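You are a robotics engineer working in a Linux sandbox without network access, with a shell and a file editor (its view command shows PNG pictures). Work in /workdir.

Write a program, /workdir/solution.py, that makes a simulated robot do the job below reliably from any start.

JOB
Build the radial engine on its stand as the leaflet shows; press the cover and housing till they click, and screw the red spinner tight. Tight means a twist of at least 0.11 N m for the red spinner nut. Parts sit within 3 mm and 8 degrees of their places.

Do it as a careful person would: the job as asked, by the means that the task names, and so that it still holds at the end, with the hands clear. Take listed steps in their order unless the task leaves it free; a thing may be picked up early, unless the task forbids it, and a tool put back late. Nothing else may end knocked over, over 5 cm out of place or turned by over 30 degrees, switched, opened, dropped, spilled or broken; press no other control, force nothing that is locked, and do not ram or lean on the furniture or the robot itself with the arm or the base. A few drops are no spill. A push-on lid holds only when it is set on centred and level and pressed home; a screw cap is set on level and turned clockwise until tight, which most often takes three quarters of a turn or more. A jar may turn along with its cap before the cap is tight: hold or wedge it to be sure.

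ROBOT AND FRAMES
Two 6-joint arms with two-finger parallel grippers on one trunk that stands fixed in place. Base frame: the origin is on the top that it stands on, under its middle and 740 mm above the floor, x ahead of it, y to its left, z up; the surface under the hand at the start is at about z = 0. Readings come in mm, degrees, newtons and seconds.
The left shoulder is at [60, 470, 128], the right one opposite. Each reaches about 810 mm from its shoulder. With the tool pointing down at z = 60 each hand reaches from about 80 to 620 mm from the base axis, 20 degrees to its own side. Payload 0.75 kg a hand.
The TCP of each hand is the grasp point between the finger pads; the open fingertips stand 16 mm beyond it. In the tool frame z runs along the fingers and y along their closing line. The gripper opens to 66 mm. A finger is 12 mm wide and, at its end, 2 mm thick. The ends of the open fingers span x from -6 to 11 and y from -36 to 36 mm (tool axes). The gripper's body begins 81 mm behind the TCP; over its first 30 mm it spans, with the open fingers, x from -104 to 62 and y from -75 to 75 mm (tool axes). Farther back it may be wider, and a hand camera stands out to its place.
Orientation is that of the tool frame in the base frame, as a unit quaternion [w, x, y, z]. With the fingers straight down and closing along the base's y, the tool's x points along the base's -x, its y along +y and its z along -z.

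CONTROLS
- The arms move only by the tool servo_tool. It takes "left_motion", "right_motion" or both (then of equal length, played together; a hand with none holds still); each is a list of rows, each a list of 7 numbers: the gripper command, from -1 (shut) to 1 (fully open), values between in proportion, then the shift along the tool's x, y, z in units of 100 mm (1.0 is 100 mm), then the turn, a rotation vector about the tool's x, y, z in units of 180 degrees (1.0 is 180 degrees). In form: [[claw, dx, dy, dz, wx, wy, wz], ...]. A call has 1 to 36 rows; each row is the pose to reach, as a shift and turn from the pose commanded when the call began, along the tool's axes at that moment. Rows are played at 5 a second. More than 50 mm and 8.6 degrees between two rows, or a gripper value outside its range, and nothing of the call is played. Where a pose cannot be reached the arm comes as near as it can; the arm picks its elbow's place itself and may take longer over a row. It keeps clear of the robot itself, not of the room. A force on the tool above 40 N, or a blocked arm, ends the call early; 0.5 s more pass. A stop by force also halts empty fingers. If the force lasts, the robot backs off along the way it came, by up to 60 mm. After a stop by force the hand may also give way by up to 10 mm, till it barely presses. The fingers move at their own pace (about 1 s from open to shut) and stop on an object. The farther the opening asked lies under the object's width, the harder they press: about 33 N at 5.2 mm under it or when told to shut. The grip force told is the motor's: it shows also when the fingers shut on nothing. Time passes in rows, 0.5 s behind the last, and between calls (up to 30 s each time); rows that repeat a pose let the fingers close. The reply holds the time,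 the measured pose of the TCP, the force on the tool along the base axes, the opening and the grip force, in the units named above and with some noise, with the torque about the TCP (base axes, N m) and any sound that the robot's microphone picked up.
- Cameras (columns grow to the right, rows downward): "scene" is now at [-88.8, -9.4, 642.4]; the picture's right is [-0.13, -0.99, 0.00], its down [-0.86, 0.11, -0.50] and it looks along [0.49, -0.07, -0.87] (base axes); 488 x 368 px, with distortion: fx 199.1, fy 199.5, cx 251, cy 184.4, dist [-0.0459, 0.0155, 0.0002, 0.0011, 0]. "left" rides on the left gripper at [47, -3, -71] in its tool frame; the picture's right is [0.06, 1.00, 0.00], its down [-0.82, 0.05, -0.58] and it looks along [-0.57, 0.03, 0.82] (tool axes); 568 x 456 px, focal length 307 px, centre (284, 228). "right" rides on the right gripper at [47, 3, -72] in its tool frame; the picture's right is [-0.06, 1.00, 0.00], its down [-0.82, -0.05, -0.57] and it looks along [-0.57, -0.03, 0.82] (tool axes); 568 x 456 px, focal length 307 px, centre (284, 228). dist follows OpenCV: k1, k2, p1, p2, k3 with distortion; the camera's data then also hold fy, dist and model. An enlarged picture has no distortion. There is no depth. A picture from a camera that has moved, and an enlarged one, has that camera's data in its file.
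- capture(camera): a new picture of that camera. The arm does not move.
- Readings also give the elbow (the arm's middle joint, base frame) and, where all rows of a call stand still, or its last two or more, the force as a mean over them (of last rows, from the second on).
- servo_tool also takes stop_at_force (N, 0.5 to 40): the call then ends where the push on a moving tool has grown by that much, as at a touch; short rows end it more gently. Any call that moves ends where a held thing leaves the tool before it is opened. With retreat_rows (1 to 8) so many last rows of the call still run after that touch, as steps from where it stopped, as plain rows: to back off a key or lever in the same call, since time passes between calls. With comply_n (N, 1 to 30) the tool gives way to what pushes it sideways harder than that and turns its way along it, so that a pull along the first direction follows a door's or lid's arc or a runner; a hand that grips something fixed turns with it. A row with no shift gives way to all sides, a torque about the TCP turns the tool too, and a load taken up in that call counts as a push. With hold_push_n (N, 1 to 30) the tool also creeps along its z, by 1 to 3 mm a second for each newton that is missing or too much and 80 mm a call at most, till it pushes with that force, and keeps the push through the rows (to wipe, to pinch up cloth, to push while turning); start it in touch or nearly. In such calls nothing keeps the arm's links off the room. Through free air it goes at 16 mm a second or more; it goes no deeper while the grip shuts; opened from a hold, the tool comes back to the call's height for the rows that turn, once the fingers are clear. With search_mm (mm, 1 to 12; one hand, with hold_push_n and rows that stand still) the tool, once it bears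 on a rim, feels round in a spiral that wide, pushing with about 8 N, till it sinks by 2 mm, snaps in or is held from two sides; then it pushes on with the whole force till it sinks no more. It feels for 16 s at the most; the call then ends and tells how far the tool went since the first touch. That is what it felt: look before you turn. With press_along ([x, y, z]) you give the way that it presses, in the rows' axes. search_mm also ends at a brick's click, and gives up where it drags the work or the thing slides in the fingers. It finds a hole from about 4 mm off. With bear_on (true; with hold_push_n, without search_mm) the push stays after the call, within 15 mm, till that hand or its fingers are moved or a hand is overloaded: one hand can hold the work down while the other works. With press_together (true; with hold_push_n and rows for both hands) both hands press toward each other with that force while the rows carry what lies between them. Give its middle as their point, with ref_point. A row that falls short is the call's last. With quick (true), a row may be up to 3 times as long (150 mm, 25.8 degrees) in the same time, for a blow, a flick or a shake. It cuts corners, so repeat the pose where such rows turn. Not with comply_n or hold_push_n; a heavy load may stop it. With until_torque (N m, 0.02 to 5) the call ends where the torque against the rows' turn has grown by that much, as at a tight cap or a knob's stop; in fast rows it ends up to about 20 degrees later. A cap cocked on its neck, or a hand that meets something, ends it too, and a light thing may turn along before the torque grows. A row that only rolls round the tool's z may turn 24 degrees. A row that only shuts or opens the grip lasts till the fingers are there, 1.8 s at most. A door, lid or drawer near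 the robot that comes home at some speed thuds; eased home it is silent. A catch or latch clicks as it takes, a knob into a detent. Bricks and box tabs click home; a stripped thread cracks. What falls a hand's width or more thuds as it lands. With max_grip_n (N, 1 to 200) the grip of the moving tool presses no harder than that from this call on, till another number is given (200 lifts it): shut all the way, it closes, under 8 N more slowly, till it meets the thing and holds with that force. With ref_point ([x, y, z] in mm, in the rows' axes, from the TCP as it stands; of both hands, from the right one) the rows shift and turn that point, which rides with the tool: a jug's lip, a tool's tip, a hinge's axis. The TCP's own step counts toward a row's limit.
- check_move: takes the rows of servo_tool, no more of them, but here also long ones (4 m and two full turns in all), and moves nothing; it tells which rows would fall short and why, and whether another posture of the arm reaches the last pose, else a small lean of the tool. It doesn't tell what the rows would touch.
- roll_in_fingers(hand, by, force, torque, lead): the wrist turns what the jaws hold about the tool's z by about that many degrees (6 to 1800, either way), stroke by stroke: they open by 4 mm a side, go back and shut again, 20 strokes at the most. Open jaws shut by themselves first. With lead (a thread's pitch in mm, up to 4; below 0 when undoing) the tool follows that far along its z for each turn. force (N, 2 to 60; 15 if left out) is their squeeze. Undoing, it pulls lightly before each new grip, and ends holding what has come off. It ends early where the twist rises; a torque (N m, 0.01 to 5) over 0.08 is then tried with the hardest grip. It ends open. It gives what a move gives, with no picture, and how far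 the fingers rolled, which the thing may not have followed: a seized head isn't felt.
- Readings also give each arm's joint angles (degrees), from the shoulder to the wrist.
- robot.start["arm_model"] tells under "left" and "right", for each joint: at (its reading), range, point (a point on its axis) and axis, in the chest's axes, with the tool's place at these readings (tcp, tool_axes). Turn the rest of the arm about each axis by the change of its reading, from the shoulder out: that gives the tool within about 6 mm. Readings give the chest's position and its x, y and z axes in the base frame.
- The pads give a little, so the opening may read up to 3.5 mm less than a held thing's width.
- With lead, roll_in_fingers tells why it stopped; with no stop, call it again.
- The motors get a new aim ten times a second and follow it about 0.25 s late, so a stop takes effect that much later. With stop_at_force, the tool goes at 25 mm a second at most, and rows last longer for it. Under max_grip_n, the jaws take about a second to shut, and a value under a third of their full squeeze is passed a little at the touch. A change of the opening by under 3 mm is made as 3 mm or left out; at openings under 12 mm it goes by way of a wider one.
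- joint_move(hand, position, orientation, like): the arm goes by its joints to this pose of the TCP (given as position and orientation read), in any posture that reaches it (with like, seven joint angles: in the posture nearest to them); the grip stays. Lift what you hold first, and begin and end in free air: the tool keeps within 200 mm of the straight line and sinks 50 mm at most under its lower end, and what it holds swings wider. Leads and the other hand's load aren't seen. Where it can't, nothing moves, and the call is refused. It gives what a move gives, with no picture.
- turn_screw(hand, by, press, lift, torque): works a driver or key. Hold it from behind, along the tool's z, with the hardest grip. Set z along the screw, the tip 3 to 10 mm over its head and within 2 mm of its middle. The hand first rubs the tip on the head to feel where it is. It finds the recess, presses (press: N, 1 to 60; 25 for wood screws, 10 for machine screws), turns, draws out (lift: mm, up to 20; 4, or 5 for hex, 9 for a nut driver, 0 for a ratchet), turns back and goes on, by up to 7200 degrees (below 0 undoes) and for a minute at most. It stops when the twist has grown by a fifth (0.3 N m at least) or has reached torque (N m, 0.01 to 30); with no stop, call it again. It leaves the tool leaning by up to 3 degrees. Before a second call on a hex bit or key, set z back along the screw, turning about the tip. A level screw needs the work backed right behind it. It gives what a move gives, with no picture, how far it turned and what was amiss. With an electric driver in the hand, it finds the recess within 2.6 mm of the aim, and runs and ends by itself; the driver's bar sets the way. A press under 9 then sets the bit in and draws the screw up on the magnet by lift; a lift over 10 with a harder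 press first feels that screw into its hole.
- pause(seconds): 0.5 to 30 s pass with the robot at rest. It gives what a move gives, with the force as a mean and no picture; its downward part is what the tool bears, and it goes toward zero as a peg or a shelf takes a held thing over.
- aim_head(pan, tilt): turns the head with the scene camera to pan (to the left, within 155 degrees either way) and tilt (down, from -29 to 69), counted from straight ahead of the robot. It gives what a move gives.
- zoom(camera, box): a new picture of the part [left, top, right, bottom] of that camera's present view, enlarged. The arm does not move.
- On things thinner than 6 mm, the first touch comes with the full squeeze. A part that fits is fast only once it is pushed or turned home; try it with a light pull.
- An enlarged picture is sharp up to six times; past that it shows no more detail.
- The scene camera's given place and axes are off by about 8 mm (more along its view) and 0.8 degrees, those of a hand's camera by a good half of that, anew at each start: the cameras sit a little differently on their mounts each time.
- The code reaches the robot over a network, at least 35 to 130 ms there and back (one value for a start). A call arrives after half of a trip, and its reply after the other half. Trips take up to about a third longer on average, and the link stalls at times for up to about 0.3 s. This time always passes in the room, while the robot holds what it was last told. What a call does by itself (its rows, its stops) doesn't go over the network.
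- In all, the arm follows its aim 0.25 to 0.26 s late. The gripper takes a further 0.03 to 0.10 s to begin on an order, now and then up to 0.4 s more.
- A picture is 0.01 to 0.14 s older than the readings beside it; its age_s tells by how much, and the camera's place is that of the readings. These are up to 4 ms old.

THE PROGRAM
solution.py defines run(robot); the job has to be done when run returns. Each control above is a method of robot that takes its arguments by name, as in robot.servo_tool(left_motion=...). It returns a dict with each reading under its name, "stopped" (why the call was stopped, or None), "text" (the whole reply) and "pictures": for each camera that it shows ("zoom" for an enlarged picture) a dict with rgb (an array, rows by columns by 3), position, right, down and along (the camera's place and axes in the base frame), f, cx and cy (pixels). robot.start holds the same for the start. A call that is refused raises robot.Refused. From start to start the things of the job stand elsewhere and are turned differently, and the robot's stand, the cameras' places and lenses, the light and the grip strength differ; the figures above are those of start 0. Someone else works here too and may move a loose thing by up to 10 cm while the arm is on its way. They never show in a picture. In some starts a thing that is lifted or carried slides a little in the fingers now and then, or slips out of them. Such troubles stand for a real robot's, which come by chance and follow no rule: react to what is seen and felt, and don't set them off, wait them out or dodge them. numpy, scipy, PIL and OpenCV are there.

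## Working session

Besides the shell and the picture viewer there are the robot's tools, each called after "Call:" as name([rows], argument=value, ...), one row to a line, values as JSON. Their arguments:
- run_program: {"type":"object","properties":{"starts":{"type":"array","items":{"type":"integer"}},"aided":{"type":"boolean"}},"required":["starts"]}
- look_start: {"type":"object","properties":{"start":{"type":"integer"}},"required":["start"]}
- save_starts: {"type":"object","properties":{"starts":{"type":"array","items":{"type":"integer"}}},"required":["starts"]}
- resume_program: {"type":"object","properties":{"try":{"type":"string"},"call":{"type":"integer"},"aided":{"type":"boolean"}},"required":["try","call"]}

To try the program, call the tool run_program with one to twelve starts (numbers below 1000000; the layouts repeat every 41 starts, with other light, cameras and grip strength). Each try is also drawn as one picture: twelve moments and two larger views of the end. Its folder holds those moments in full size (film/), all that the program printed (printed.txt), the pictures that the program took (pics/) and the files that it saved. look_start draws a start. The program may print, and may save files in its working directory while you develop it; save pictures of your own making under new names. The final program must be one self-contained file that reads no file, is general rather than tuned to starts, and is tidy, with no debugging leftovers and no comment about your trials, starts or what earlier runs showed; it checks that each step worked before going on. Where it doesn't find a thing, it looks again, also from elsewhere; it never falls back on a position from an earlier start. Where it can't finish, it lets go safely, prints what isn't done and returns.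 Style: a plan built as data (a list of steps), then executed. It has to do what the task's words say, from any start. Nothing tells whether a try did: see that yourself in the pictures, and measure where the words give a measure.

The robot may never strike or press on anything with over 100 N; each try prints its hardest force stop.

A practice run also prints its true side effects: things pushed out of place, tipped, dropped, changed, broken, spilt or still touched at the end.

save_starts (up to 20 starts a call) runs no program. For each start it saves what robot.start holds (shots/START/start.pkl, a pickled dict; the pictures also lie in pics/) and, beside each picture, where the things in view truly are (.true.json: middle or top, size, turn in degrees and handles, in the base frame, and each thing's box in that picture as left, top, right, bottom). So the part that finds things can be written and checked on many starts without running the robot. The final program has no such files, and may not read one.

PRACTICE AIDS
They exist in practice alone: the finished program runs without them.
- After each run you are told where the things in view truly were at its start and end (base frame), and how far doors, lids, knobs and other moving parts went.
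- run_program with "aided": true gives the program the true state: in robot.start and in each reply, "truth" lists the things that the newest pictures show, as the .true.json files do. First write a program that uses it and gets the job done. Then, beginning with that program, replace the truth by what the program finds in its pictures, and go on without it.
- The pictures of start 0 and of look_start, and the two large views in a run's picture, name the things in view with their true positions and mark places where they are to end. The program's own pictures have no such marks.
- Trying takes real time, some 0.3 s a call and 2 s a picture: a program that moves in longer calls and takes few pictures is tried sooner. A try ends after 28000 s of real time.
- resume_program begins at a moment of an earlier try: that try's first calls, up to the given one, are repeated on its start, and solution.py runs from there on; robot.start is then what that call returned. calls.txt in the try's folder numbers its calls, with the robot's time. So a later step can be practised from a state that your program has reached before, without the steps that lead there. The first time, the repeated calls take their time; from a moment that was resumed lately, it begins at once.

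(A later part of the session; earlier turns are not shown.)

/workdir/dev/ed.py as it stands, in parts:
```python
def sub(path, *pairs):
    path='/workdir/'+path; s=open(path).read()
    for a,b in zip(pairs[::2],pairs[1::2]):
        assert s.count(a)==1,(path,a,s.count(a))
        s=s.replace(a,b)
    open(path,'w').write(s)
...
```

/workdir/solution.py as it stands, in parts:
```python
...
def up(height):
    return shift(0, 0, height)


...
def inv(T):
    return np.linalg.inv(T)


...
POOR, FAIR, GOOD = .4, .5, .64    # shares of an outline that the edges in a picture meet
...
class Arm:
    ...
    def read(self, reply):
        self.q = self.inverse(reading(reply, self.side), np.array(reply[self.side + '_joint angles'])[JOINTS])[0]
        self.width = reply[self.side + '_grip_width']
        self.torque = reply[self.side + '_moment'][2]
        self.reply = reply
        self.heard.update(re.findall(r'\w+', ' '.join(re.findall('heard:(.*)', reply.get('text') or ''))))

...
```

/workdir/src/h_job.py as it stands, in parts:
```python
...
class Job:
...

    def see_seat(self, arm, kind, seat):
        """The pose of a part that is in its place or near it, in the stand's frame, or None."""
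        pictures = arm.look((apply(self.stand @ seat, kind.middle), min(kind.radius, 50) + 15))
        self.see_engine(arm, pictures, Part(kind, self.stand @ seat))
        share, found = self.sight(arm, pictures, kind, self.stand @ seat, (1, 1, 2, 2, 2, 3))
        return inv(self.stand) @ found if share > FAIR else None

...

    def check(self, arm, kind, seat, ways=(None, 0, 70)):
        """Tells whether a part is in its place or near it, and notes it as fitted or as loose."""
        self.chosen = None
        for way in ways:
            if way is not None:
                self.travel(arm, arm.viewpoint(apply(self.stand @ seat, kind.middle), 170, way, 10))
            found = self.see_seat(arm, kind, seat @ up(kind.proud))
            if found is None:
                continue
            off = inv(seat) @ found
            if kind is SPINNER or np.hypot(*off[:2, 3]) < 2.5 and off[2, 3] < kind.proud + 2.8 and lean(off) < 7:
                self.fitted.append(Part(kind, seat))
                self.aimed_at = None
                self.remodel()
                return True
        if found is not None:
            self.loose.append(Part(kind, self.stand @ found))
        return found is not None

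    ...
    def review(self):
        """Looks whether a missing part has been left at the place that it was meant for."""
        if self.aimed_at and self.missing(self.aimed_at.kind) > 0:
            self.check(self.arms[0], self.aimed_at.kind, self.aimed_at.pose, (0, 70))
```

```bash
cd /workdir && cat src/a_poses.py src/e_arm.py src/g_survey.py
```

```text
"""Builds the radial engine.

Lengths are in mm and angles in degrees; a pose is a 4 x 4 matrix. Parts are found with the scene camera,
and then located closely by fitting wire models to the edges in the hand cameras' pictures. Each arm first
calibrates itself on its fingertips and on the stand, and homes in on a place by repeating the same stroke.
"""
import re
from collections import Counter
from contextlib import contextmanager, suppress
from dataclasses import dataclass
from itertools import cycle, islice, product

import cv2
import numpy as np
from scipy.optimize import least_squares, linear_sum_assignment
from scipy.spatial import cKDTree
from scipy.spatial.transform import Rotation


class Trouble(Exception):
    """A step did not work out."""


# ---------------------------------------------------------------- poses

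def unit(v):
    return v / np.maximum(np.linalg.norm(v, axis=-1, keepdims=True), 1e-9)


def pose(R=None, p=(0, 0, 0)):
    T = np.eye(4)
    if R is not None:
        T[:3, :3] = R
    T[:3, 3] = p
    return T


def shift(*p):
    return pose(p=p)


def up(height):
    return shift(0, 0, height)


def twist(x):
    """The pose of three shifts and a rotation vector."""
    return pose(cv2.Rodrigues(np.radians(np.array(x[3:], float)))[0], x[:3])


def untwist(T):
    return np.r_[T[:3, 3], Rotation.from_matrix(T[:3, :3]).as_rotvec(degrees=True)]


def turn(axis, angle):
    return twist(np.eye(6)[3 + 'xyz'.index(axis)] * angle)


def inv(T):
    return np.linalg.inv(T)


def apply(T, points):
    return np.asarray(points, float) @ T[:3, :3].T + T[:3, 3]


def squared_up(axes):
    """The rotation whose columns are nearest to three axes."""
    u, _, vt = np.linalg.svd(np.array(axes, float).T)
    return u @ vt


def heading(T):
    return np.degrees(np.arctan2(T[..., 1, 0] - T[..., 0, 1], T[..., 0, 0] + T[..., 1, 1]))


def lean(T):
    return np.degrees(np.arccos(np.clip(T[..., 2, 2], -1, 1)))


def levelled(T, z):
    """The upright pose with the same place and heading, at a height."""
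    return shift(*T[:2, 3], z) @ turn('z', heading(T))


def apart(A, B):
    return np.linalg.norm(A[:3, 3] - B[:3, 3])


def first(items):
    return items[0]


def pairs(items):
    return zip(items[:-1], items[1:])


# ---------------------------------------------------------------- the arms

TIPS = shift(3.5, 0, 16)    # the point between the fingertips, in the tool's frame
DOWN = turn('x', 180)
JOINTS = [0, 1, 3, 4, 5, 6]    # those of the seven readings that belong to a joint
SAG = np.array([0, -.7, -.2, 0, 0, 0])    # what a command adds to a posture against the arm's weight
SHOULDER = np.eye(6)[1]
RUN_UP = np.array([.9, -2.4, -1.4, .9, 1.3, 1])    # how far from its end a stroke begins


def reading(reply, side):
    w, x, y, z = reply[side + '_orientation']
    return pose(Rotation.from_quat([x, y, z, w]).as_matrix(), reply[side + '_position'])


def enlarge(robot, camera, whole, point, radius):
    """An enlarged picture round a point that is given in the camera's frame."""
    half = whole.size / whole.size[1] * np.clip(radius * whole.f / point[2], whole.size[1] / 12, whole.size[1] / 2.2)
    centre = np.clip(whole.project(point), half + .1, whole.size - half - .1)
    return Picture(robot.zoom(camera=camera, box=np.r_[centre - half, centre + half].tolist())['pictures']['zoom'])


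class Arm:
    """One arm. Its poses are those of the fingertips; q holds the joint angles as the motors read them."""

    def __init__(self, robot, side):
        self.robot, self.side, self.sign = robot, side, 1 if side == 'left' else -1
        model, chest = robot.start['arm_model'][side], np.array(robot.start['chest position'])
        self.zero = np.array(model['at'])[JOINTS]
        self.low, self.high = np.array(model['range'])[JOINTS].T
        self.points = np.array(model['point'])[JOINTS] + chest
        self.axes = unit(np.array(model['axis'])[JOINTS])
        self.hinges = np.zeros((6, 4, 4))
        self.hinges[:, :3, :3] = np.cross(np.eye(3), self.axes[:, None])
        self.hinges[:, :3, 3] = np.cross(self.points, self.axes)
        self.tool = pose(squared_up(model['tool_axes']), model['tcp'] + chest)
        self.bias, self.base, self.sightings = np.zeros(6), np.zeros(3), []
        self.spin = np.sign(self.axes[5] @ self.tool[:3, 2])
        self.heard, self.load = Counter(), None
        self.read(robot.start)
        self.mount = inv(reading(robot.start, side) @ TIPS) @ Picture(robot.start['pictures'][side]).camera
        self.rough_mount = self.mount
        self.opening, self.trim = 66., SAG.copy()
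        self.aim = self.forward(self.q + SAG)

    def forward(self, q, jacobian=False):
        angles = np.radians(q - self.zero)[..., None, None]
        turns = np.eye(4) + np.sin(angles) * self.hinges + (1 - np.cos(angles)) * (self.hinges @ self.hinges)
        links = [np.eye(4)]
        for k in range(6):
            links.append(links[-1] @ turns[..., k, :, :])
        T = links[-1] @ self.tool
        if not jacobian:
            return T
        links = np.stack(links[1:], -3)[..., :3, :]
        axes = (links[..., :3] @ self.axes[..., None])[..., 0]
        points = (links[..., :3] @ self.points[..., None])[..., 0] + links[..., 3]
        return T, np.concatenate([np.cross(axes, T[..., None, :3, 3] - points), axes], -1)

    def inverse(self, T, q, low=-np.inf, high=np.inf, lever=200):
        """Joint angles near q for poses of the tool, and by how much they miss them; turns count on a lever."""
        for _ in range(20):
            now, J = self.forward(q, True)
            J[..., 3:] *= lever
            turning = np.cross(now[..., :3, :3], T[..., :3, :3], axis=-2).sum(-1) / 2
            miss = np.concatenate([(T - now)[..., :3, 3], lever * turning], -1)
            for share in (.99, 0, 0):    # joints that press on their limits are held, the worst one first
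                step = np.degrees(np.linalg.solve(J @ J.swapaxes(-1, -2) + 20 * np.eye(6), J @ miss[..., None]))[..., 0]
                outward = np.maximum((q >= high) * step - (q <= low) * step, 0)
                J = J * (outward <= share * outward.max(-1, keepdims=True))[..., None]
            last, q = q, np.clip(q + step * 25 / np.maximum(np.abs(step).max(-1, keepdims=True), 25), low, high)
            if np.abs(q - last).max() < .002:
                break
        return q, np.linalg.norm(miss, axis=-1)

    def tips(self, q=None):
        return shift(*self.base) @ self.forward((self.q if q is None else q) + self.bias) @ TIPS

    def camera(self):
        return self.tips() @ self.mount

    def joints_for(self, T, near=None):
        """The usual postures for poses (or those near a given one), and how far the tool has to lean to get there."""
        T = shift(*-self.base) @ T @ inv(TIPS)
        if near is None:
            x, y = np.moveaxis(T[..., :2, 3] - 200 * T[..., :2, 2] - self.points[0, :2], -1, 0)
            near = np.zeros(x.shape + (6,)) + [0, 10, 80, 0, 90, 0]
            near[..., 0] = np.degrees(np.arctan2(y, x)) * self.axes[0, 2]
            near[..., 5] = heading(inv(self.forward(near)) @ T) * self.spin
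            near = near - self.bias
        low = np.maximum(self.low + 3, [-180, -180, 20, -180, 12, -180])
        limits = low + self.bias, self.high - 3 + self.bias
        q = self.inverse(T, near + self.bias, *limits)[0]
        q, miss = self.inverse(T, q, *limits, lever=30)
        return q - self.bias, 2 * miss

    def strain(self, T):
        """How awkward poses are for this arm: about 0 for easy ones, 50 or more for those out of reach."""
        q, miss = self.joints_for(T)
        room = np.minimum(q - self.low, self.high - q).min(-1)
        shoulder = (inv(self.forward(q) @ shift(-15, 0, -126)) @ np.r_[self.points[1], 1])[..., :3]
        gap = np.linalg.norm(np.abs(shoulder) - [0, 19, 0], axis=-1) - 162    # about what the gripper's body leaves
        lacks = [(50 - q[..., 2]) / 12, (40 - q[..., 4]) / 12, (np.abs(q[..., 3]) - 25) / 25, (16 - room) / 4,
                 (14 - gap) / 4]
        return (np.maximum(lacks, 0) ** 2).sum(0) + (miss / 1.2) ** 2

    def viewpoint(self, point, distance, way=0, slant=0):
        """A pose from which the camera sees a point, slanted as far as the arm needs to reach it."""
        x, y = point[:2] - self.points[0, :2]
        sight = apply(self.mount, unit(np.array([0, -.25, 1])) * distance)
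        poses = np.array([shift(*point) @ turn('z', np.degrees(np.arctan2(y, x))) @ turn('y', -slant - more)
                          @ turn('z', 180 + way) @ DOWN @ shift(*-sight) for more in range(0, 40, 4)])
        return poses[np.argmin(self.strain(poses) + .3 * np.arange(len(poses)))]

    def read(self, reply):
        self.q = self.inverse(reading(reply, self.side), np.array(reply[self.side + '_joint angles'])[JOINTS])[0]
        self.width = reply[self.side + '_grip_width']
        self.torque = reply[self.side + '_moment'][2]
        self.reply = reply
        self.heard.update(re.findall(r'\w+', ' '.join(re.findall('heard:(.*)', reply.get('text') or ''))))

    def send(self, aims, **options):
        """Plays commanded poses of the tool; tells whether all of them were played."""
        for k in range(0, len(aims), 36):
            rows = np.array([np.r_[self.opening / 33 - 1, untwist(inv(self.aim) @ aim) / np.repeat([100, 180], 3)]
                             for aim in aims[k:k + 36]])
            self.read(self.robot.servo_tool(**{self.side + '_motion': rows.tolist()}, **options))
            self.aim = aims[k:k + 36][-1]
            if self.reply['stopped'] or 'out of reach' in self.reply['text']:
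                self.aim = self.forward(self.q)
                return False
        return True

    def wish(self):
        """The posture that the arm was last told to take."""
        return self.inverse(self.aim, self.q)[0] - self.trim

    def follow(self, postures, pace=36.):
        """Goes through postures at an even pace."""
        path = np.array([self.wish(), *postures]) + self.trim
        path = np.concatenate([np.linspace(a, b, 8, endpoint=False) for a, b in pairs(path)] + [path[-1:]])
        steps = np.array([untwist(inv(a) @ b) for a, b in pairs(self.forward(path))])
        rows = np.maximum(np.linalg.norm(steps[:, :3], axis=1) / pace, np.linalg.norm(steps[:, 3:], axis=1) / 7.5)
        rows = np.r_[0, np.cumsum(rows + 1e-6)]
        at = np.linspace(0, rows[-1], int(rows[-1]) + 2)[1:]
        return self.send(self.forward(np.transpose([np.interp(at, rows, joint) for joint in path.T])))

    def glide(self, q):
        """A smooth move to a posture nearby; gives what is still missing."""
        self.aim = self.forward(q + self.trim)
        x, y, z, w = Rotation.from_matrix(self.aim[:3, :3]).as_quat()
        self.read(self.robot.joint_move(hand=self.side, position=self.aim[:3, 3].tolist(), orientation=[w, x, y, z],
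                                        like=np.insert(q, 2, 0).tolist()))
        if self.reply['stopped']:
            self.aim = self.forward(self.q)
            raise Trouble(f'the {self.side} arm was stopped')
        return q - self.q

    def step(self, T):
        return self.glide(self.joints_for(T, self.q)[0])

    def stroke(self, q):
        """Comes down on a posture so that every joint runs through its friction, always the same way."""
        self.glide(q + RUN_UP)
        return self.glide(q)

    def swung(self, q, z):
        """The posture in which the shoulder alone has brought the fingertips to a height."""
        for _ in range(2):
            here, below = self.tips(np.array([q, q + SHOULDER]))[:, 2, 3]
            q = q + SHOULDER * (z - here) / (below - here)
        return q

    def sink(self, depth):
        """Goes on down by the shoulder alone, so that the other joints stay put in their friction."""
        self.glide(self.swung(self.wish(), self.tips(self.wish())[2, 3] - depth))

    def rise(self, height):
        """Goes up by the shoulder alone, by at least about this height."""
        self.glide(self.swung(self.wish(), self.tips()[2, 3] + height) - 2 * SHOULDER)

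    def relax(self):
        with suppress(Trouble):
            self.glide(self.q)

    def roll(self, angle, pace, **options):
        """Turns the wrist clockwise, as seen from above; tells whether it got all the way."""
        angles = np.linspace(0, angle, int(abs(angle) / pace) + 2)[1:]
        return self.send([self.aim @ turn('z', a) for a in angles], **options)

    def room_to_roll(self, way=1):
        return way * (160 - way * self.spin * self.q[5])

    def push(self, force):
        self.send([self.aim] * 9, hold_push_n=force, press_along=(-self.tips()[2, :3]).tolist())

    def grip(self, opening, **options):
        self.opening = min(opening, 66)
        return self.send([self.aim] * 3, **options)

    def look(self, *spots):
        """A whole picture, and an enlarged one for each spot (a point and a radius round it)."""
        pictures = [Picture(self.robot.capture(camera=self.side)['pictures'][self.side])]
        for point, radius in spots:
            pictures.append(enlarge(self.robot, self.side, pictures[0], apply(inv(self.camera()), point), radius))
        return pictures

    def own_fingers(self):
        return fingers(self.width).at(inv(self.mount))

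    def holding(self, kind=None):
        return abs(self.width + 1.5 - (kind or self.load.kind).width) < 3.5

    def carried(self):
        """The pose of the part in the fingers."""
        return self.tips() @ self.load.pose

    def calibrate(self, seen, stand):
        """Takes one more sighting of the stand and works out by how much the readings are off."""
        self.sightings.append((self.q, seen))

        def misfit(x):
            self.bias, self.base, self.mount = x[:6], x[6:9], twist(x[9:]) @ self.rough_mount
            misses = [untwist(inv(stand) @ self.tips(q) @ self.mount @ T) for q, T in self.sightings]
            return np.r_[(misses / np.repeat([.4, .12], 3)).ravel(),
                         x / [2, 1.5, 1.5, 3, 3, 3, 10, 10, 3, .3, .2, .4, .4, .4, .4]]
        start = np.r_[self.bias, self.base, untwist(self.mount @ inv(self.rough_mount))]
        misfit(start + least_squares(lambda change: misfit(start + change), np.zeros(15), loss='soft_l1').x)


# ---------------------------------------------------------------- finding things with the scene camera

def panorama(robot, tilt):
    """The bench in one sharp picture, pieced together from enlarged ones."""
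    robot.aim_head(pan=0, tilt=tilt)
    whole = robot.capture(camera='scene')['pictures']['scene']
    f, cx, cy, canvas = 880, 830, 290, np.zeros((700, 1660, 3), np.uint8)
    size, half = np.array(whole['rgb'].shape[1::-1]), whole['f'] * np.array([.29, .22])
    for u, v in [(u, v) for u in (-.72, .72, -.24, .24) for v in (-.145, .27)]:
        centre = np.clip([whole['cx'] + whole['f'] * u, whole['cy'] + whole['f'] * v], half + .1, size - half - .1)
        tile = robot.zoom(camera='scene', box=np.r_[centre - half, centre + half].tolist())['pictures']['zoom']
        k = f / tile['f']
        move = np.array([[k, 0, cx - .5 - k * (tile['cx'] - .5)], [0, k, cy - .5 - k * (tile['cy'] - .5)]])
        cv2.warpAffine(tile['rgb'], move, canvas.shape[1::-1], canvas, cv2.INTER_LINEAR, cv2.BORDER_TRANSPARENT)
    return Picture({**whole, 'rgb': canvas, 'f': f, 'cx': cx, 'cy': cy})


GRID = 2.    # mm a pixel in the views from above
SPOTS = np.stack(np.meshgrid(np.arange(30, 650, GRID), np.arange(-560, 580, GRID), indexing='ij'), -1)


def silhouette(tris, size):
    image = np.zeros(size[::-1], np.uint8)
    for corners in np.clip(tris * 4 - 2, -2e4, 2e4).astype(np.int32):
        cv2.fillConvexPoly(image, corners, 1, shift=2)
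    return image


def grown(image, pixels):
    return cv2.dilate(image, cv2.getStructuringElement(cv2.MORPH_ELLIPSE, (2 * pixels + 1,) * 2))


def likeness(picture, tint, z, cover):
    """The bench at a height, as if seen from above: how like a tint it is, where nothing known covers it."""
    points = apply(inv(picture.camera), np.dstack([SPOTS, np.full(SPOTS.shape[:2], z)]))
    uv, colours = picture.project(points), picture.smooth[::4, ::4].reshape(-1, 3)
    colours = colours[colours.max(1) <= max(250, np.median(colours.max(1)))]
    white = np.median(colours[colours.min(1) >= np.percentile(colours.min(1), 85)], 0)
    r, g, b = np.moveaxis(np.log((sample(picture.smooth, uv) + 8) / (white + 8)), -1, 0)
    off = (np.dstack([g, r - g, g - b]) - tint) / ([.25, .06, .09] + .2 * np.abs(tint))
    covered = grown(silhouette(picture.project(cover.tris[(cover.tris[..., 2] > 5).all(1)]), picture.size), 2)
    return (np.exp(-.5 * (off ** 2).sum(2)) * picture.shows(points) * (1 - sample(covered, uv))).astype(np.float32)


def patches(like, shape, headings):
    """Where the shape's footprint stands out most in a map of likeness: the contrast and the pose, best first."""
    n, maps = int(np.abs(shape.tris[..., :2]).max() / GRID) + 12, []
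    for angle in headings:
        foot = silhouette(apply(turn('z', angle), shape.tris)[..., 1::-1] / GRID + n + .5, (2 * n + 1,) * 2)
        rim = grown(foot, 8) - grown(foot, 4)
        maps.append(cv2.filter2D(like, -1, foot / foot.sum() - rim / rim.sum(), borderType=cv2.BORDER_REPLICATE))
    best = np.max(maps, 0)
    for i, j in sorted(np.argwhere((best == grown(best, 8)) & (best > .15)).tolist(), key=lambda ij: -best[tuple(ij)]):
        yield best[i, j], shift(*SPOTS[i, j], BOARD) @ turn('z', headings[np.argmax([m[i, j] for m in maps])])


def find_stand(picture):
    """The pose of the stand in the camera's frame, found by its copper ring."""
    ring = lathe([(79, 0), (87, 0)], caps=False)
    for light in LIGHTS:
        for _, T in islice(patches(likeness(picture, np.add(COPPER, light), 40, NOTHING), ring, [0]), 3):
            rough = picture.sweep(STAND, inv(picture.camera) @ levelled(T, 0), range(-26, 26, 3), 12)[1]
            share, seen = match([picture], STAND, rough, (2, 2, 5, 1, 1, 2), (20, 20, 20, 2, 2, 9))
            if share > FAIR:
                return max(seen @ circle(7, 0, 0), key=lambda T: picture.slide(boss_model(), T, 1, blur=1, gap=1)[0])
    raise Trouble('the stand is not in sight')


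def find_parts(picture, kind, light, cover):
    """The loose parts of a kind that a picture shows by their tint and their outline, the surest first."""
    world, candidates, found = inv(picture.camera), [], []
    like = likeness(picture, np.add(kind.tint, light), BOARD + min(kind.height, 30) / 2, cover)
    angles = {1: (-10, 0, 10, 170, 180, 190), 2: range(-8, 9, 2), 4: range(0, 90, 8)}.get(kind.ways, [0])
    for contrast, T in islice(patches(like, kind.shape, range(0, 180, 10) if kind.ways < 4 else [0]), 24):
        score, seen = picture.sweep(kind.plain, world @ T, angles, 8 * picture.f / (world @ T)[2, 3], cover)
        seen = picture.camera @ seen
        ray = seen[:3, 3] - picture.camera[:3, 3]
        if score > .28 and contrast * score > .115:
            candidates.append((-contrast * score, levelled(shift(*ray * (BOARD - seen[2, 3]) / ray[2]) @ seen, BOARD)))
    for _, T in sorted(candidates, key=first):
        if all(np.linalg.norm(part.points() - T[:3, 3], axis=1).min() > 8 for part in found):
            found.append(Part(kind, T))
    return found
```

```bash
cd /workdir && cat src/b_shapes.py src/c_models.py src/d_match.py
```

```text
# ---------------------------------------------------------------- wire models

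class Shape:
    """Triangles that hide things, and edges (two ends and the normals of the two faces that meet there)."""

    def __init__(self, tris, edges):
        self.tris, self.edges = tris, edges

    def __add__(self, other):
        return Shape(np.concatenate([self.tris, other.tris]), np.concatenate([self.edges, other.edges]))

    def __radd__(self, _):
        return self

    def at(self, T):
        edges = self.edges @ T[:3, :3].T
        edges[:, :2] += T[:3, 3]
        return Shape(apply(T, self.tris), edges)

    def around(self, n):
        return sum(self.at(turn('z', 360 / n * k)) for k in range(n))

    def blind(self):
        """The same without its edges: it only hides what is behind it."""
        return Shape(self.tris, self.edges[:0])

    def points(self):
        """A thin cloud of points on it: the outermost one of every small cube."""
        corners = np.concatenate([self.tris.reshape(-1, 3), self.tris.mean(1)])
        corners = corners[np.argsort(-np.hypot(*corners[:, :2].T))]
        return corners[np.unique(np.round(corners / 4), axis=0, return_index=True)[1]]


NOTHING = Shape(np.zeros((0, 3, 3)), np.zeros((0, 4, 3)))


def loft(rings, caps=True):
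    """The solid that runs through rings of corners."""
    a = np.array(rings, float)
    b = np.roll(a, -1, 1)
    sides = unit(np.cross(b[1:] - a[:-1], a[1:] - b[:-1]))
    tris = [np.stack([a[:-1], b[:-1], b[1:]], 2), np.stack([a[:-1], b[1:], a[1:]], 2)]
    ends = [sides[0], sides[-1]]
    for k, sign in ((0, -1), (-1, 1)) if caps else ():
        mid = np.broadcast_to(a[k].mean(0), a[k].shape)
        ends[k] = np.broadcast_to(sign * unit(np.cross(a[k] - mid, b[k] - mid).sum(0)), mid.shape)
        tris.append(np.stack([a[k], b[k], mid][::sign], 1))
    faces = np.concatenate([ends[0][None], sides, ends[1][None]])
    edges = [np.stack([a, b, faces[:-1], faces[1:]], 2), np.stack([a[:-1], a[1:], np.roll(sides, 1, 1), sides], 2)]
    return Shape(np.concatenate([t.reshape(-1, 3, 3) for t in tris]),
                 np.concatenate([e.reshape(-1, 4, 3) for e in edges]))


def prism(corners, z0, z1):
    return loft([[(x, y, z) for x, y in corners] for z in (z0, z1)])


def lathe(profile, n=32, caps=True):
    """A round solid, from pairs of radius and height."""
    a = np.arange(n) * 2 * np.pi / n
    return loft([np.c_[r * np.cos(a), r * np.sin(a), np.full(n, z)] for r, z in profile], caps)


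def rectangle(x0, x1, y0, y1, z):
    return [(x0, y0, z), (x1, y0, z), (x1, y1, z), (x0, y1, z)]


def box(x0, x1, y0, y1, z0, z1):
    return loft([rectangle(x0, x1, y0, y1, z) for z in (z0, z1)])


def chamfered(x0, x1, y0, y1, z0, z1, c):
    def ring(z, inset, cut):
        l, r, f, b = x0 + inset, x1 - inset, y0 + inset, y1 - inset
        return [(l + cut, f, z), (r - cut, f, z), (r, f + cut, z), (r, b - cut, z),
                (r - cut, b, z), (l + cut, b, z), (l, b - cut, z), (l, f + cut, z)]
    return loft([ring(z0, c, .05), ring(z0 + c, 0, c), ring(z1 - c, 0, c), ring(z1, c, .05)])


def rod(a, b, r):
    d = np.subtract(b, a)
    R = Rotation.align_vectors([d], [[0, 0, 1]])[0].as_matrix()
    return lathe([(r, 0), (r, np.linalg.norm(d))], 12).at(pose(R, a))


def repeated(corners, n):
    """The corners of one sector, repeated all round."""
    flat = np.c_[corners, np.zeros(len(corners))]
    return np.concatenate([apply(turn('z', 360 / n * k), flat)[:, :2] for k in range(n)])


def teeth(n, root, tip, wide, narrow):
    return repeated([(root, -wide), (tip, -narrow), (tip, narrow), (root, wide)], n)


def boss_model():
    """The square boss on the crankcase, which keys the cover."""
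    return loft([rectangle(-h, h, -h, h, z) for h, z in ((9.94, 66.6), (9.94, 72.2), (8.54, 74))])


def stand_model():
    slot = [(33.77, 11.2), (38.27, 11.2), (38.27, 7.95), (44.65, 7.95)]
    sector = [(x, -y) for x, y in slot[::-1]] + slot + [(41.2, 19.84)]
    case = prism(repeated(sector, 7), 45, 66.6) + lathe([(45.6, 40.9), (45.6, 45)], 48)
    ring = lathe([(82.9 + 3.3 * np.cos(a), 38.2 + 3.3 * np.sin(a)) for a in np.arange(13) * np.pi / 6], 56, False)
    spokes = (box(77, 89, -7.9, 7.9, 36, 44) + rod((20, 0, 23), (77, 0, 36.4), 2.33)).around(7)
    return case + boss_model() + ring + spokes + lathe([(65, 5), (65, 13.9)], 48)


def cylinder_model(finned=True):
    """Its flange is toward -x, its head toward +x."""
    barrel = lathe([(r, x) for r in [7.5 if finned else 10.9] for x in (-15.7, 13.9)], 16).blind()
    if finned:
        barrel += sum(lathe([(10.9, x), (10.9, x + 1.39)], 24) for x in -15.62 + 2.89 * np.arange(10))
    ends = box(-28, -23.95, -11, 11, 1.4, 21.65) + box(-23.95, -15.6, -7.54, 7.54, 3.1, 19)
    ends += chamfered(13.9, 28, -11, 11, 0, 22.1, 1.63)
    valves = sum(chamfered(15.9, 27, 6 * s - 3.43, 6 * s + 3.43, 21.1, 25.1, 1)
                 + rod((-14.9, 2.93 * s, 22.8), (15.9, 5.92 * s, 22.8), .87) for s in (1, -1))
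    return barrel.at(up(11.07) @ turn('y', 90)) + ends + valves


def cover_model():
    """Its pins stand on its x and y axes, square with the socket underneath."""
    dish = lathe([(45, 0), (45, 7.2), (40.96, 10.8), (35.45, 10.8), (35.45, 15.56), (32.93, 15.56), (32.93, 10.8)], 48)
    sun = prism(teeth(16, 9.63, 11.18, 1.3, .52), 10.8, 24.65).at(turn('z', 7.3))
    return dish + sun + lathe([(2.53, 10.8), (2.53, 18.7), (1.43, 20.8)], 14).at(shift(21.5, 0, 0)).around(4)


def gear_model():
    rim = teeth(14, 8.08, 9.63, 1.18, .52)
    bore = 2.9 * unit(rim)
    rings = (bore, 6), (bore, 0), (rim, 0), (rim, 12.95), (bore, 12.95), (bore, 6)
    return loft([[(x, y, z) for x, y in corners] for corners, z in rings], caps=False)


def housing_model():
    return lathe([(39.3, 0), (39.3, 15.4), (32, 22.5), (25, 26.4), (19, 28.6), (12.94, 29.65), (12.94, 41.5),
                  (3.94, 41.5), (3.94, 60.85), (2.95, 62.4)], 48)


def propeller_model():
    def section(x, chord):
        a, outward = np.arange(12) * np.pi / 6, (x - 12) / 102
        flat = np.c_[np.zeros(12), chord * np.cos(a), (2.7 - 1.4 * outward) * np.sin(a)]
        return apply(shift(x, 0, 6.9) @ turn('x', 36 - 26 * outward), flat)
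    chords = {12: 6, 25: 8.4, 40: 10.3, 55: 11.9, 70: 11.2, 85: 10.4, 100: 8, 108: 6, 113.5: 2.4}
    blade = loft([section(x, chord) for x, chord in chords.items()])
    return lathe([(12.95, 0), (12.95, 14)]) + lathe([(4.42, 14), (4.42, 14.02)], 20) + blade.around(2)


def spinner_model():
    nose = lathe([(14, 11.74), (13.06, 16.54), (11, 21.34), (8.34, 26.14), (3.02, 30.94)])
    return lathe([(14, 0), (14, 11.74)]) + nose


def fingers(width):
    """Both fingers, in the frame of the fingertips; only the edges near the tips are true to shape."""
    def finger(length):
        return loft([rectangle(-5 - .357 * d, 5 + .196 * d, -.14 + .103 * d, 1.48 + .453 * d, -d) for d in (length, 0)])
    root = finger(80) + box(-40, 16, 9, 80, -80, -48)
    one = (Shape(root.tris, finger(38).edges[finger(38).edges[:, :2, 2].max(1) > -1])).at(shift(0, width / 2, 0))
    mirror = np.array([1, -1, 1])
    return one + Shape(one.tris[:, ::-1] * mirror, one.edges * mirror)


# ---------------------------------------------------------------- fitting models to pictures

POOR, FAIR, GOOD = .4, .5, .64    # shares of an outline that the edges in a picture meet


def sample(image, uv):
    uv = (uv - .5).astype(np.float32)
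    return cv2.remap(image, uv[..., 0], uv[..., 1], cv2.INTER_LINEAR, borderMode=cv2.BORDER_REPLICATE)


def hidden(points, tris):
    """Which points (camera frame) lie behind one of the triangles."""
    a, b, c = tris.transpose(1, 0, 2)
    n = np.cross(b - a, c - a)
    depth = (n * a).sum(1)
    a, b, c, n, depth = (x[depth < -1e-6].astype(np.float32) for x in (a, b, c, n, depth))
    walls = [np.cross(u, v).T for u, v in ((a, b), (b, c), (c, a))]
    near = (points - .25 * unit(points)).astype(np.float32)
    out = np.zeros(len(points), bool)
    for k in range(0, len(points), 64):
        p = near[k:k + 64]
        inside = np.maximum(np.maximum(p @ walls[0], p @ walls[1]), p @ walls[2]) <= 0
        out[k:k + 64] = (inside & (p @ n.T < depth)).any(1)
    return out


class Picture:
    """A picture with its lens and its edges. Poses in here are those of shapes in the camera's frame."""

    def __init__(self, data):
        self.rgb, self.f = data['rgb'], float(data['f'])
        self.centre = np.array([data['cx'], data['cy']], float)
        self.size = np.array(self.rgb.shape[1::-1])
        self.camera = pose(squared_up([data['right'], data['down'], data['along']]), data['position'])
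        self.smooth = cv2.GaussianBlur(self.rgb.astype(np.float32), (0, 0), .9)
        self.gx, self.gy = (cv2.Sobel(self.smooth, -1, *d, ksize=3) / 8 for d in ((1, 0), (0, 1)))
        self.power = (self.gx ** 2 + self.gy ** 2).sum(2)
        self.grain = 1.6 * np.sqrt(np.percentile(self.power[::3, ::3], 40))
        self.maps = {}

    def project(self, points):
        return points[..., :2] / points[..., 2:] * self.f + self.centre

    def shows(self, points, margin=3):
        uv = self.project(points)
        return (points[..., 2] > 15) & ((uv > margin) & (uv < self.size - margin)).all(-1)

    def outline(self, shape, T, cover=None, gap=5.):
        """Points on the edges that can be seen, and the edges' directions (both in the shape's frame)."""
        a, b, n1, n2 = shape.edges.transpose(1, 0, 2)
        view = inv(T)[:3, 3] - (a + b) / 2
        s1, s2 = (n1 * view).sum(1), (n2 * view).sum(1)
        keep = (s1 * s2 < 0) | ((s1 > 0) & ((n1 * n2).sum(1) < .8))
        keep &= (apply(T, a)[:, 2] > 15) & (apply(T, b)[:, 2] > 15)
        a, b = a[keep], b[keep]
        length = np.linalg.norm(self.project(apply(T, a)) - self.project(apply(T, b)), axis=1)
        ends = np.r_[0, np.cumsum(length)]
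        along = np.arange(gap / 2, ends[-1], gap)
        k = np.searchsorted(ends, along) - 1
        margin = np.clip(2 / length[k], 0, .5)
        points = a[k] + (b - a)[k] * np.clip((along - ends[k]) / length[k], margin, 1 - margin)[:, None]
        seen = self.shows(apply(T, points))
        tris = apply(T, shape.tris)
        seen[seen] = ~hidden(apply(T, points[seen]), tris if cover is None else np.concatenate([tris, cover.tris]))
        return points[seen], unit(b - a)[k[seen]]

    def normals(self, T, points, directions):
        uv = self.project(apply(T, points))
        t = unit(self.project(apply(T, points + .1 * directions)) - uv)
        return uv, np.c_[-t[:, 1], t[:, 0]]

    def crossings(self, uv, n, reach):
        """Along each normal: where edges that run the same way cross it, and how clear they are (0 to 1)."""
        steps = np.arange(-reach - 1, reach + 1.1)
        t = np.c_[n[:, 1], -n[:, 0]][:, None]
        at = uv[:, None] + n[:, None] * steps[:, None]
        gx, gy, colour = (sum(sample(g, at + t * k) for k in (-1.5, 0, 1.5)) / 3
                          for g in (self.gx, self.gy, self.smooth))
        across = np.linalg.norm(gx * n[:, None, :1] + gy * n[:, None, 1:], axis=2)
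        along = np.linalg.norm(gx * t[..., :1] + gy * t[..., 1:], axis=2)
        l, m, r = across[:, :-2], across[:, 1:-1], across[:, 2:]
        peak = (m > l) & (m >= r) & (along[:, 1:-1] < .6 * m)
        where = steps[1:-1] + np.where(peak, .5 * (l - r) / np.minimum(l - 2 * m + r, -1e-6), 0)
        return where, peak * m ** 2 / (m ** 2 + (self.grain + .015 * colour[:, 1:-1].mean(2)) ** 2)

    def evidence(self, shape, T, cover):
        """How much more of the outline is met by edges than chance would have it."""
        points, directions = self.outline(shape, T, cover, 3)
        if len(points) < 4:
            return 0
        where, clear = self.crossings(*self.normals(T, points, directions), 2)
        return ((clear * (np.abs(where) < 1.3)).max(1) - .3).sum()

    def nearness(self, blur):
        """For eight directions, how much more of such an edge lies near each pixel than round about."""
        if blur not in self.maps:
            clear = self.power / (self.power + (1.5 * self.grain + .03 * self.smooth.mean(2)) ** 2)
            c = (self.gx ** 2 - self.gy ** 2).sum(2) / (self.power + 1e-6)
            s = 2 * (self.gx * self.gy).sum(2) / (self.power + 1e-6)
            maps = []
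            for a in np.arange(8) * np.pi / 4:
                m = np.clip(2 * clear * (c * np.cos(a) + s * np.sin(a) - .5), 0, 1).astype(np.float32)
                m = cv2.GaussianBlur(cv2.dilate(m, np.ones((blur, blur))), (0, 0), .5 * blur)
                maps.append(m - .5 * cv2.blur(m, (6 * blur + 9,) * 2))
            self.maps[blur] = np.array(maps)
        return self.maps[blur]

    def directions(self, T, points, directions):
        uv, n = self.normals(T, points, directions)
        return uv.astype(int), np.round(np.arctan2(n[:, 1], n[:, 0]) * 8 / np.pi).astype(int) % 8

    def slide(self, shape, T, radius, cover=None, blur=3, gap=4.):
        """Slides the outline over the picture by up to radius pixels; gives the best score and its pose."""
        points, directions = self.outline(shape, T, cover, gap)
        if len(points) < 12:
            return -1., T
        uv, ways = self.directions(T, points, directions)
        r = int(radius)
        low, high = uv.min(0) - r, uv.max(0) + r + 1
        inner = self.nearness(blur)[:, max(low[1], 0):high[1], max(low[0], 0):high[0]]
        maps = np.pad(inner, [(0, 0)] + [(max(-low[k], 0), max(high[k] - self.size[k], 0)) for k in (1, 0)])
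        score = sum(maps[k, v:v + 2 * r + 1, u:u + 2 * r + 1] for k, (u, v) in zip(ways, uv - uv.min(0)))
        dv, du = np.array(np.unravel_index(score.argmax(), score.shape)) - r
        mid = apply(T, points.mean(0))
        moved = mid + np.array([du, dv, 0]) * mid[2] / self.f
        return float(score.max()) / len(points), twist(np.r_[0, 0, 0, np.degrees(np.cross(unit(mid), unit(moved)))]) @ T

    def sweep(self, shape, T, angles, radius, cover=None, blur=3):
        """Slides the outline in each of these headings; gives the best score and its pose."""
        return max((self.slide(shape, T @ turn('z', a), radius, cover, blur) for a in angles), key=first)

    def search(self, shape, T, spread, cover=None, blurs=(9, 9, 5, 5, 3, 3), count=1200, seed=0):
        """Tries a cloud of poses round T and draws it in on those that match best; gives the score and pose."""
        rng = np.random.default_rng(seed)
        spread = np.array(spread, float)
        cloud = rng.normal(size=(count, 6)) * spread
        best, top = np.zeros(6), -1.
        for k, blur in enumerate(blurs):
            if k % 2 == 0:
                points, directions = self.outline(shape, T @ twist(best), cover)
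                if len(points) < 12:
                    return -1., T
                some = rng.permutation(len(points))[:260]
                points, ways = points[some], self.directions(T @ twist(best), points[some], directions[some])[1]
            R = T[:3, :3] @ Rotation.from_rotvec(cloud[:, 3:], degrees=True).as_matrix()
            uv = self.project(points @ R.transpose(0, 2, 1) + apply(T, cloud[:, None, :3]))
            u, v = np.clip(uv, 0, self.size - 1).astype(int).transpose(2, 0, 1)
            score = self.nearness(blur)[ways, v, u].mean(1) - .004 * ((cloud / spread) ** 2).sum(1)
            elite = cloud[np.argsort(-score)[:count // 30]]
            best, top = elite[0], score.max()
            a, b, c = elite[rng.integers(len(elite), size=(3, count))]
            cloud = a + (b - c) * rng.uniform(.1, .7, (count, 1)) + .02 * spread * rng.normal(size=(count, 6))
            cloud[:len(elite)] = elite
        return float(top), T @ twist(best)


def refine(pictures, shape, T, spread, cover=None, prior=None, reaches=(5, 3, 2)):
    """Draws the outline onto the pictures' edges; gives the share of it that is met, and the pose."""
    prior = T if prior is None else prior
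    weight = np.diag(1 / np.square(np.array(spread, float)))
    met = []
    for reach in reaches:
        found = []
        for picture in pictures:
            points, directions = picture.outline(shape, T, cover)
            if len(points) > 3:
                r = max(2, int(reach * np.sqrt(picture.f / pictures[0].f)))
                uv, n = picture.normals(T, points, directions)
                found.append((picture, points, uv, n, r, *picture.crossings(uv, n, r)))
        if not found:
            return 0., T
        for step in range(5):
            H, g, met = weight.copy(), -weight @ untwist(inv(prior) @ T), []
            for picture, points, uv, n, r, where, clear in found:
                at = apply(T, points)
                miss = where - ((picture.project(at) - uv) * n).sum(1)[:, None]
                sigma = max(.7, .6 * r * .7 ** step)
                w = clear * np.exp(-.5 * (miss / sigma) ** 2)
                w /= (w.sum(1, keepdims=True) + .3) * (1 + sigma) ** 2
                d = np.c_[n, -(n * at[:, :2]).sum(1) / at[:, 2]] * picture.f / at[:, 2:] @ T[:3, :3]
                J = np.c_[d, np.radians(np.cross(points, d))]
                H += J.T @ (J * w.sum(1)[:, None])
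                g += J.T @ (w * miss).sum(1)
                met.append((clear * (np.abs(miss) < 1.3)).max(1))
            T = T @ twist(np.linalg.solve(H, g))
    return float(np.concatenate(met).mean()), T


def match(pictures, shape, T, spread, give, cover=None, tries=6):
    """Searches round T, ever more widely, until the outline is well met; gives the likeliest share and pose."""
    found = [refine(pictures, shape, T, give, cover)]
    for k in range(tries):
        start = T @ twist(np.random.default_rng(k).normal(size=6) * spread * (k > 1))
        rough = pictures[-(k % 2)].search(shape, start, np.multiply(spread, 1 + k // 2 / 2), cover, seed=k)[1]
        found.append(refine(pictures, shape, rough, give, cover))
        if max(fit[0] for fit in found) > GOOD:
            break
    return max(found, key=lambda fit: fit[0] - .012 * np.linalg.norm(untwist(inv(T) @ fit[1]) / spread))


def find_lean(pictures, shape, T, top, give, cover):
    """A flat top looks much the same however it leans: tries every lean about it, for what is seen of the sides."""
    def evidence(T):
        return sum(picture.evidence(shape, T, cover) for picture in pictures)
    for step in (4, 1.5):
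        leans = product(np.arange(-7, 8) * step, repeat=2)
        poses = sorted((T @ up(top) @ twist([0, 0, 0, x, y, 0]) @ up(-top) for x, y in leans), key=evidence)
        fits = [refine(pictures, shape, T, give, cover, reaches=(2, 1, 1)) for T in poses[-5:]]
        share, T = max(fits, key=lambda fit: evidence(fit[1]))
    return share, T
```

```bash
cd /workdir && cat > /tmp/e.py <<'EOF'
exec(open('/workdir/dev/ed.py').read())
sub('src/h_job.py',
"def see_seat(self, arm, kind, seat):", "def see_seat(self, arm, kind, seat, least=FAIR):",
"return inv(self.stand) @ found if share > FAIR else None", "return inv(self.stand) @ found if share > least else None",
"def check(self, arm, kind, seat, ways=(None, 0, 70)):", "def check(self, arm, kind, seat, ways=(None, 0, 70), least=FAIR):",
"found = self.see_seat(arm, kind, seat @ up(kind.proud))", "found = self.see_seat(arm, kind, seat @ up(kind.proud), least)",
"self.aimed_at.pose, (0, 70))", "self.aimed_at.pose, (0, 70), (FAIR + GOOD) / 2)")
EOF
python3 /tmp/e.py; cat src/[a-y]_*.py > solution.py; python3 dev/unused.py solution.py; awk 'length>120 {print FILENAME": "FNR": "length}' solution.py; python3 -c "import solution"; wc -l solution.py; grep -n "truth\|open(\|imwrite\|\.save" solution.py; cp solution.py final_061.py
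```

```text
unused: ['run']
attrs never read: set()
1576 solution.py
```

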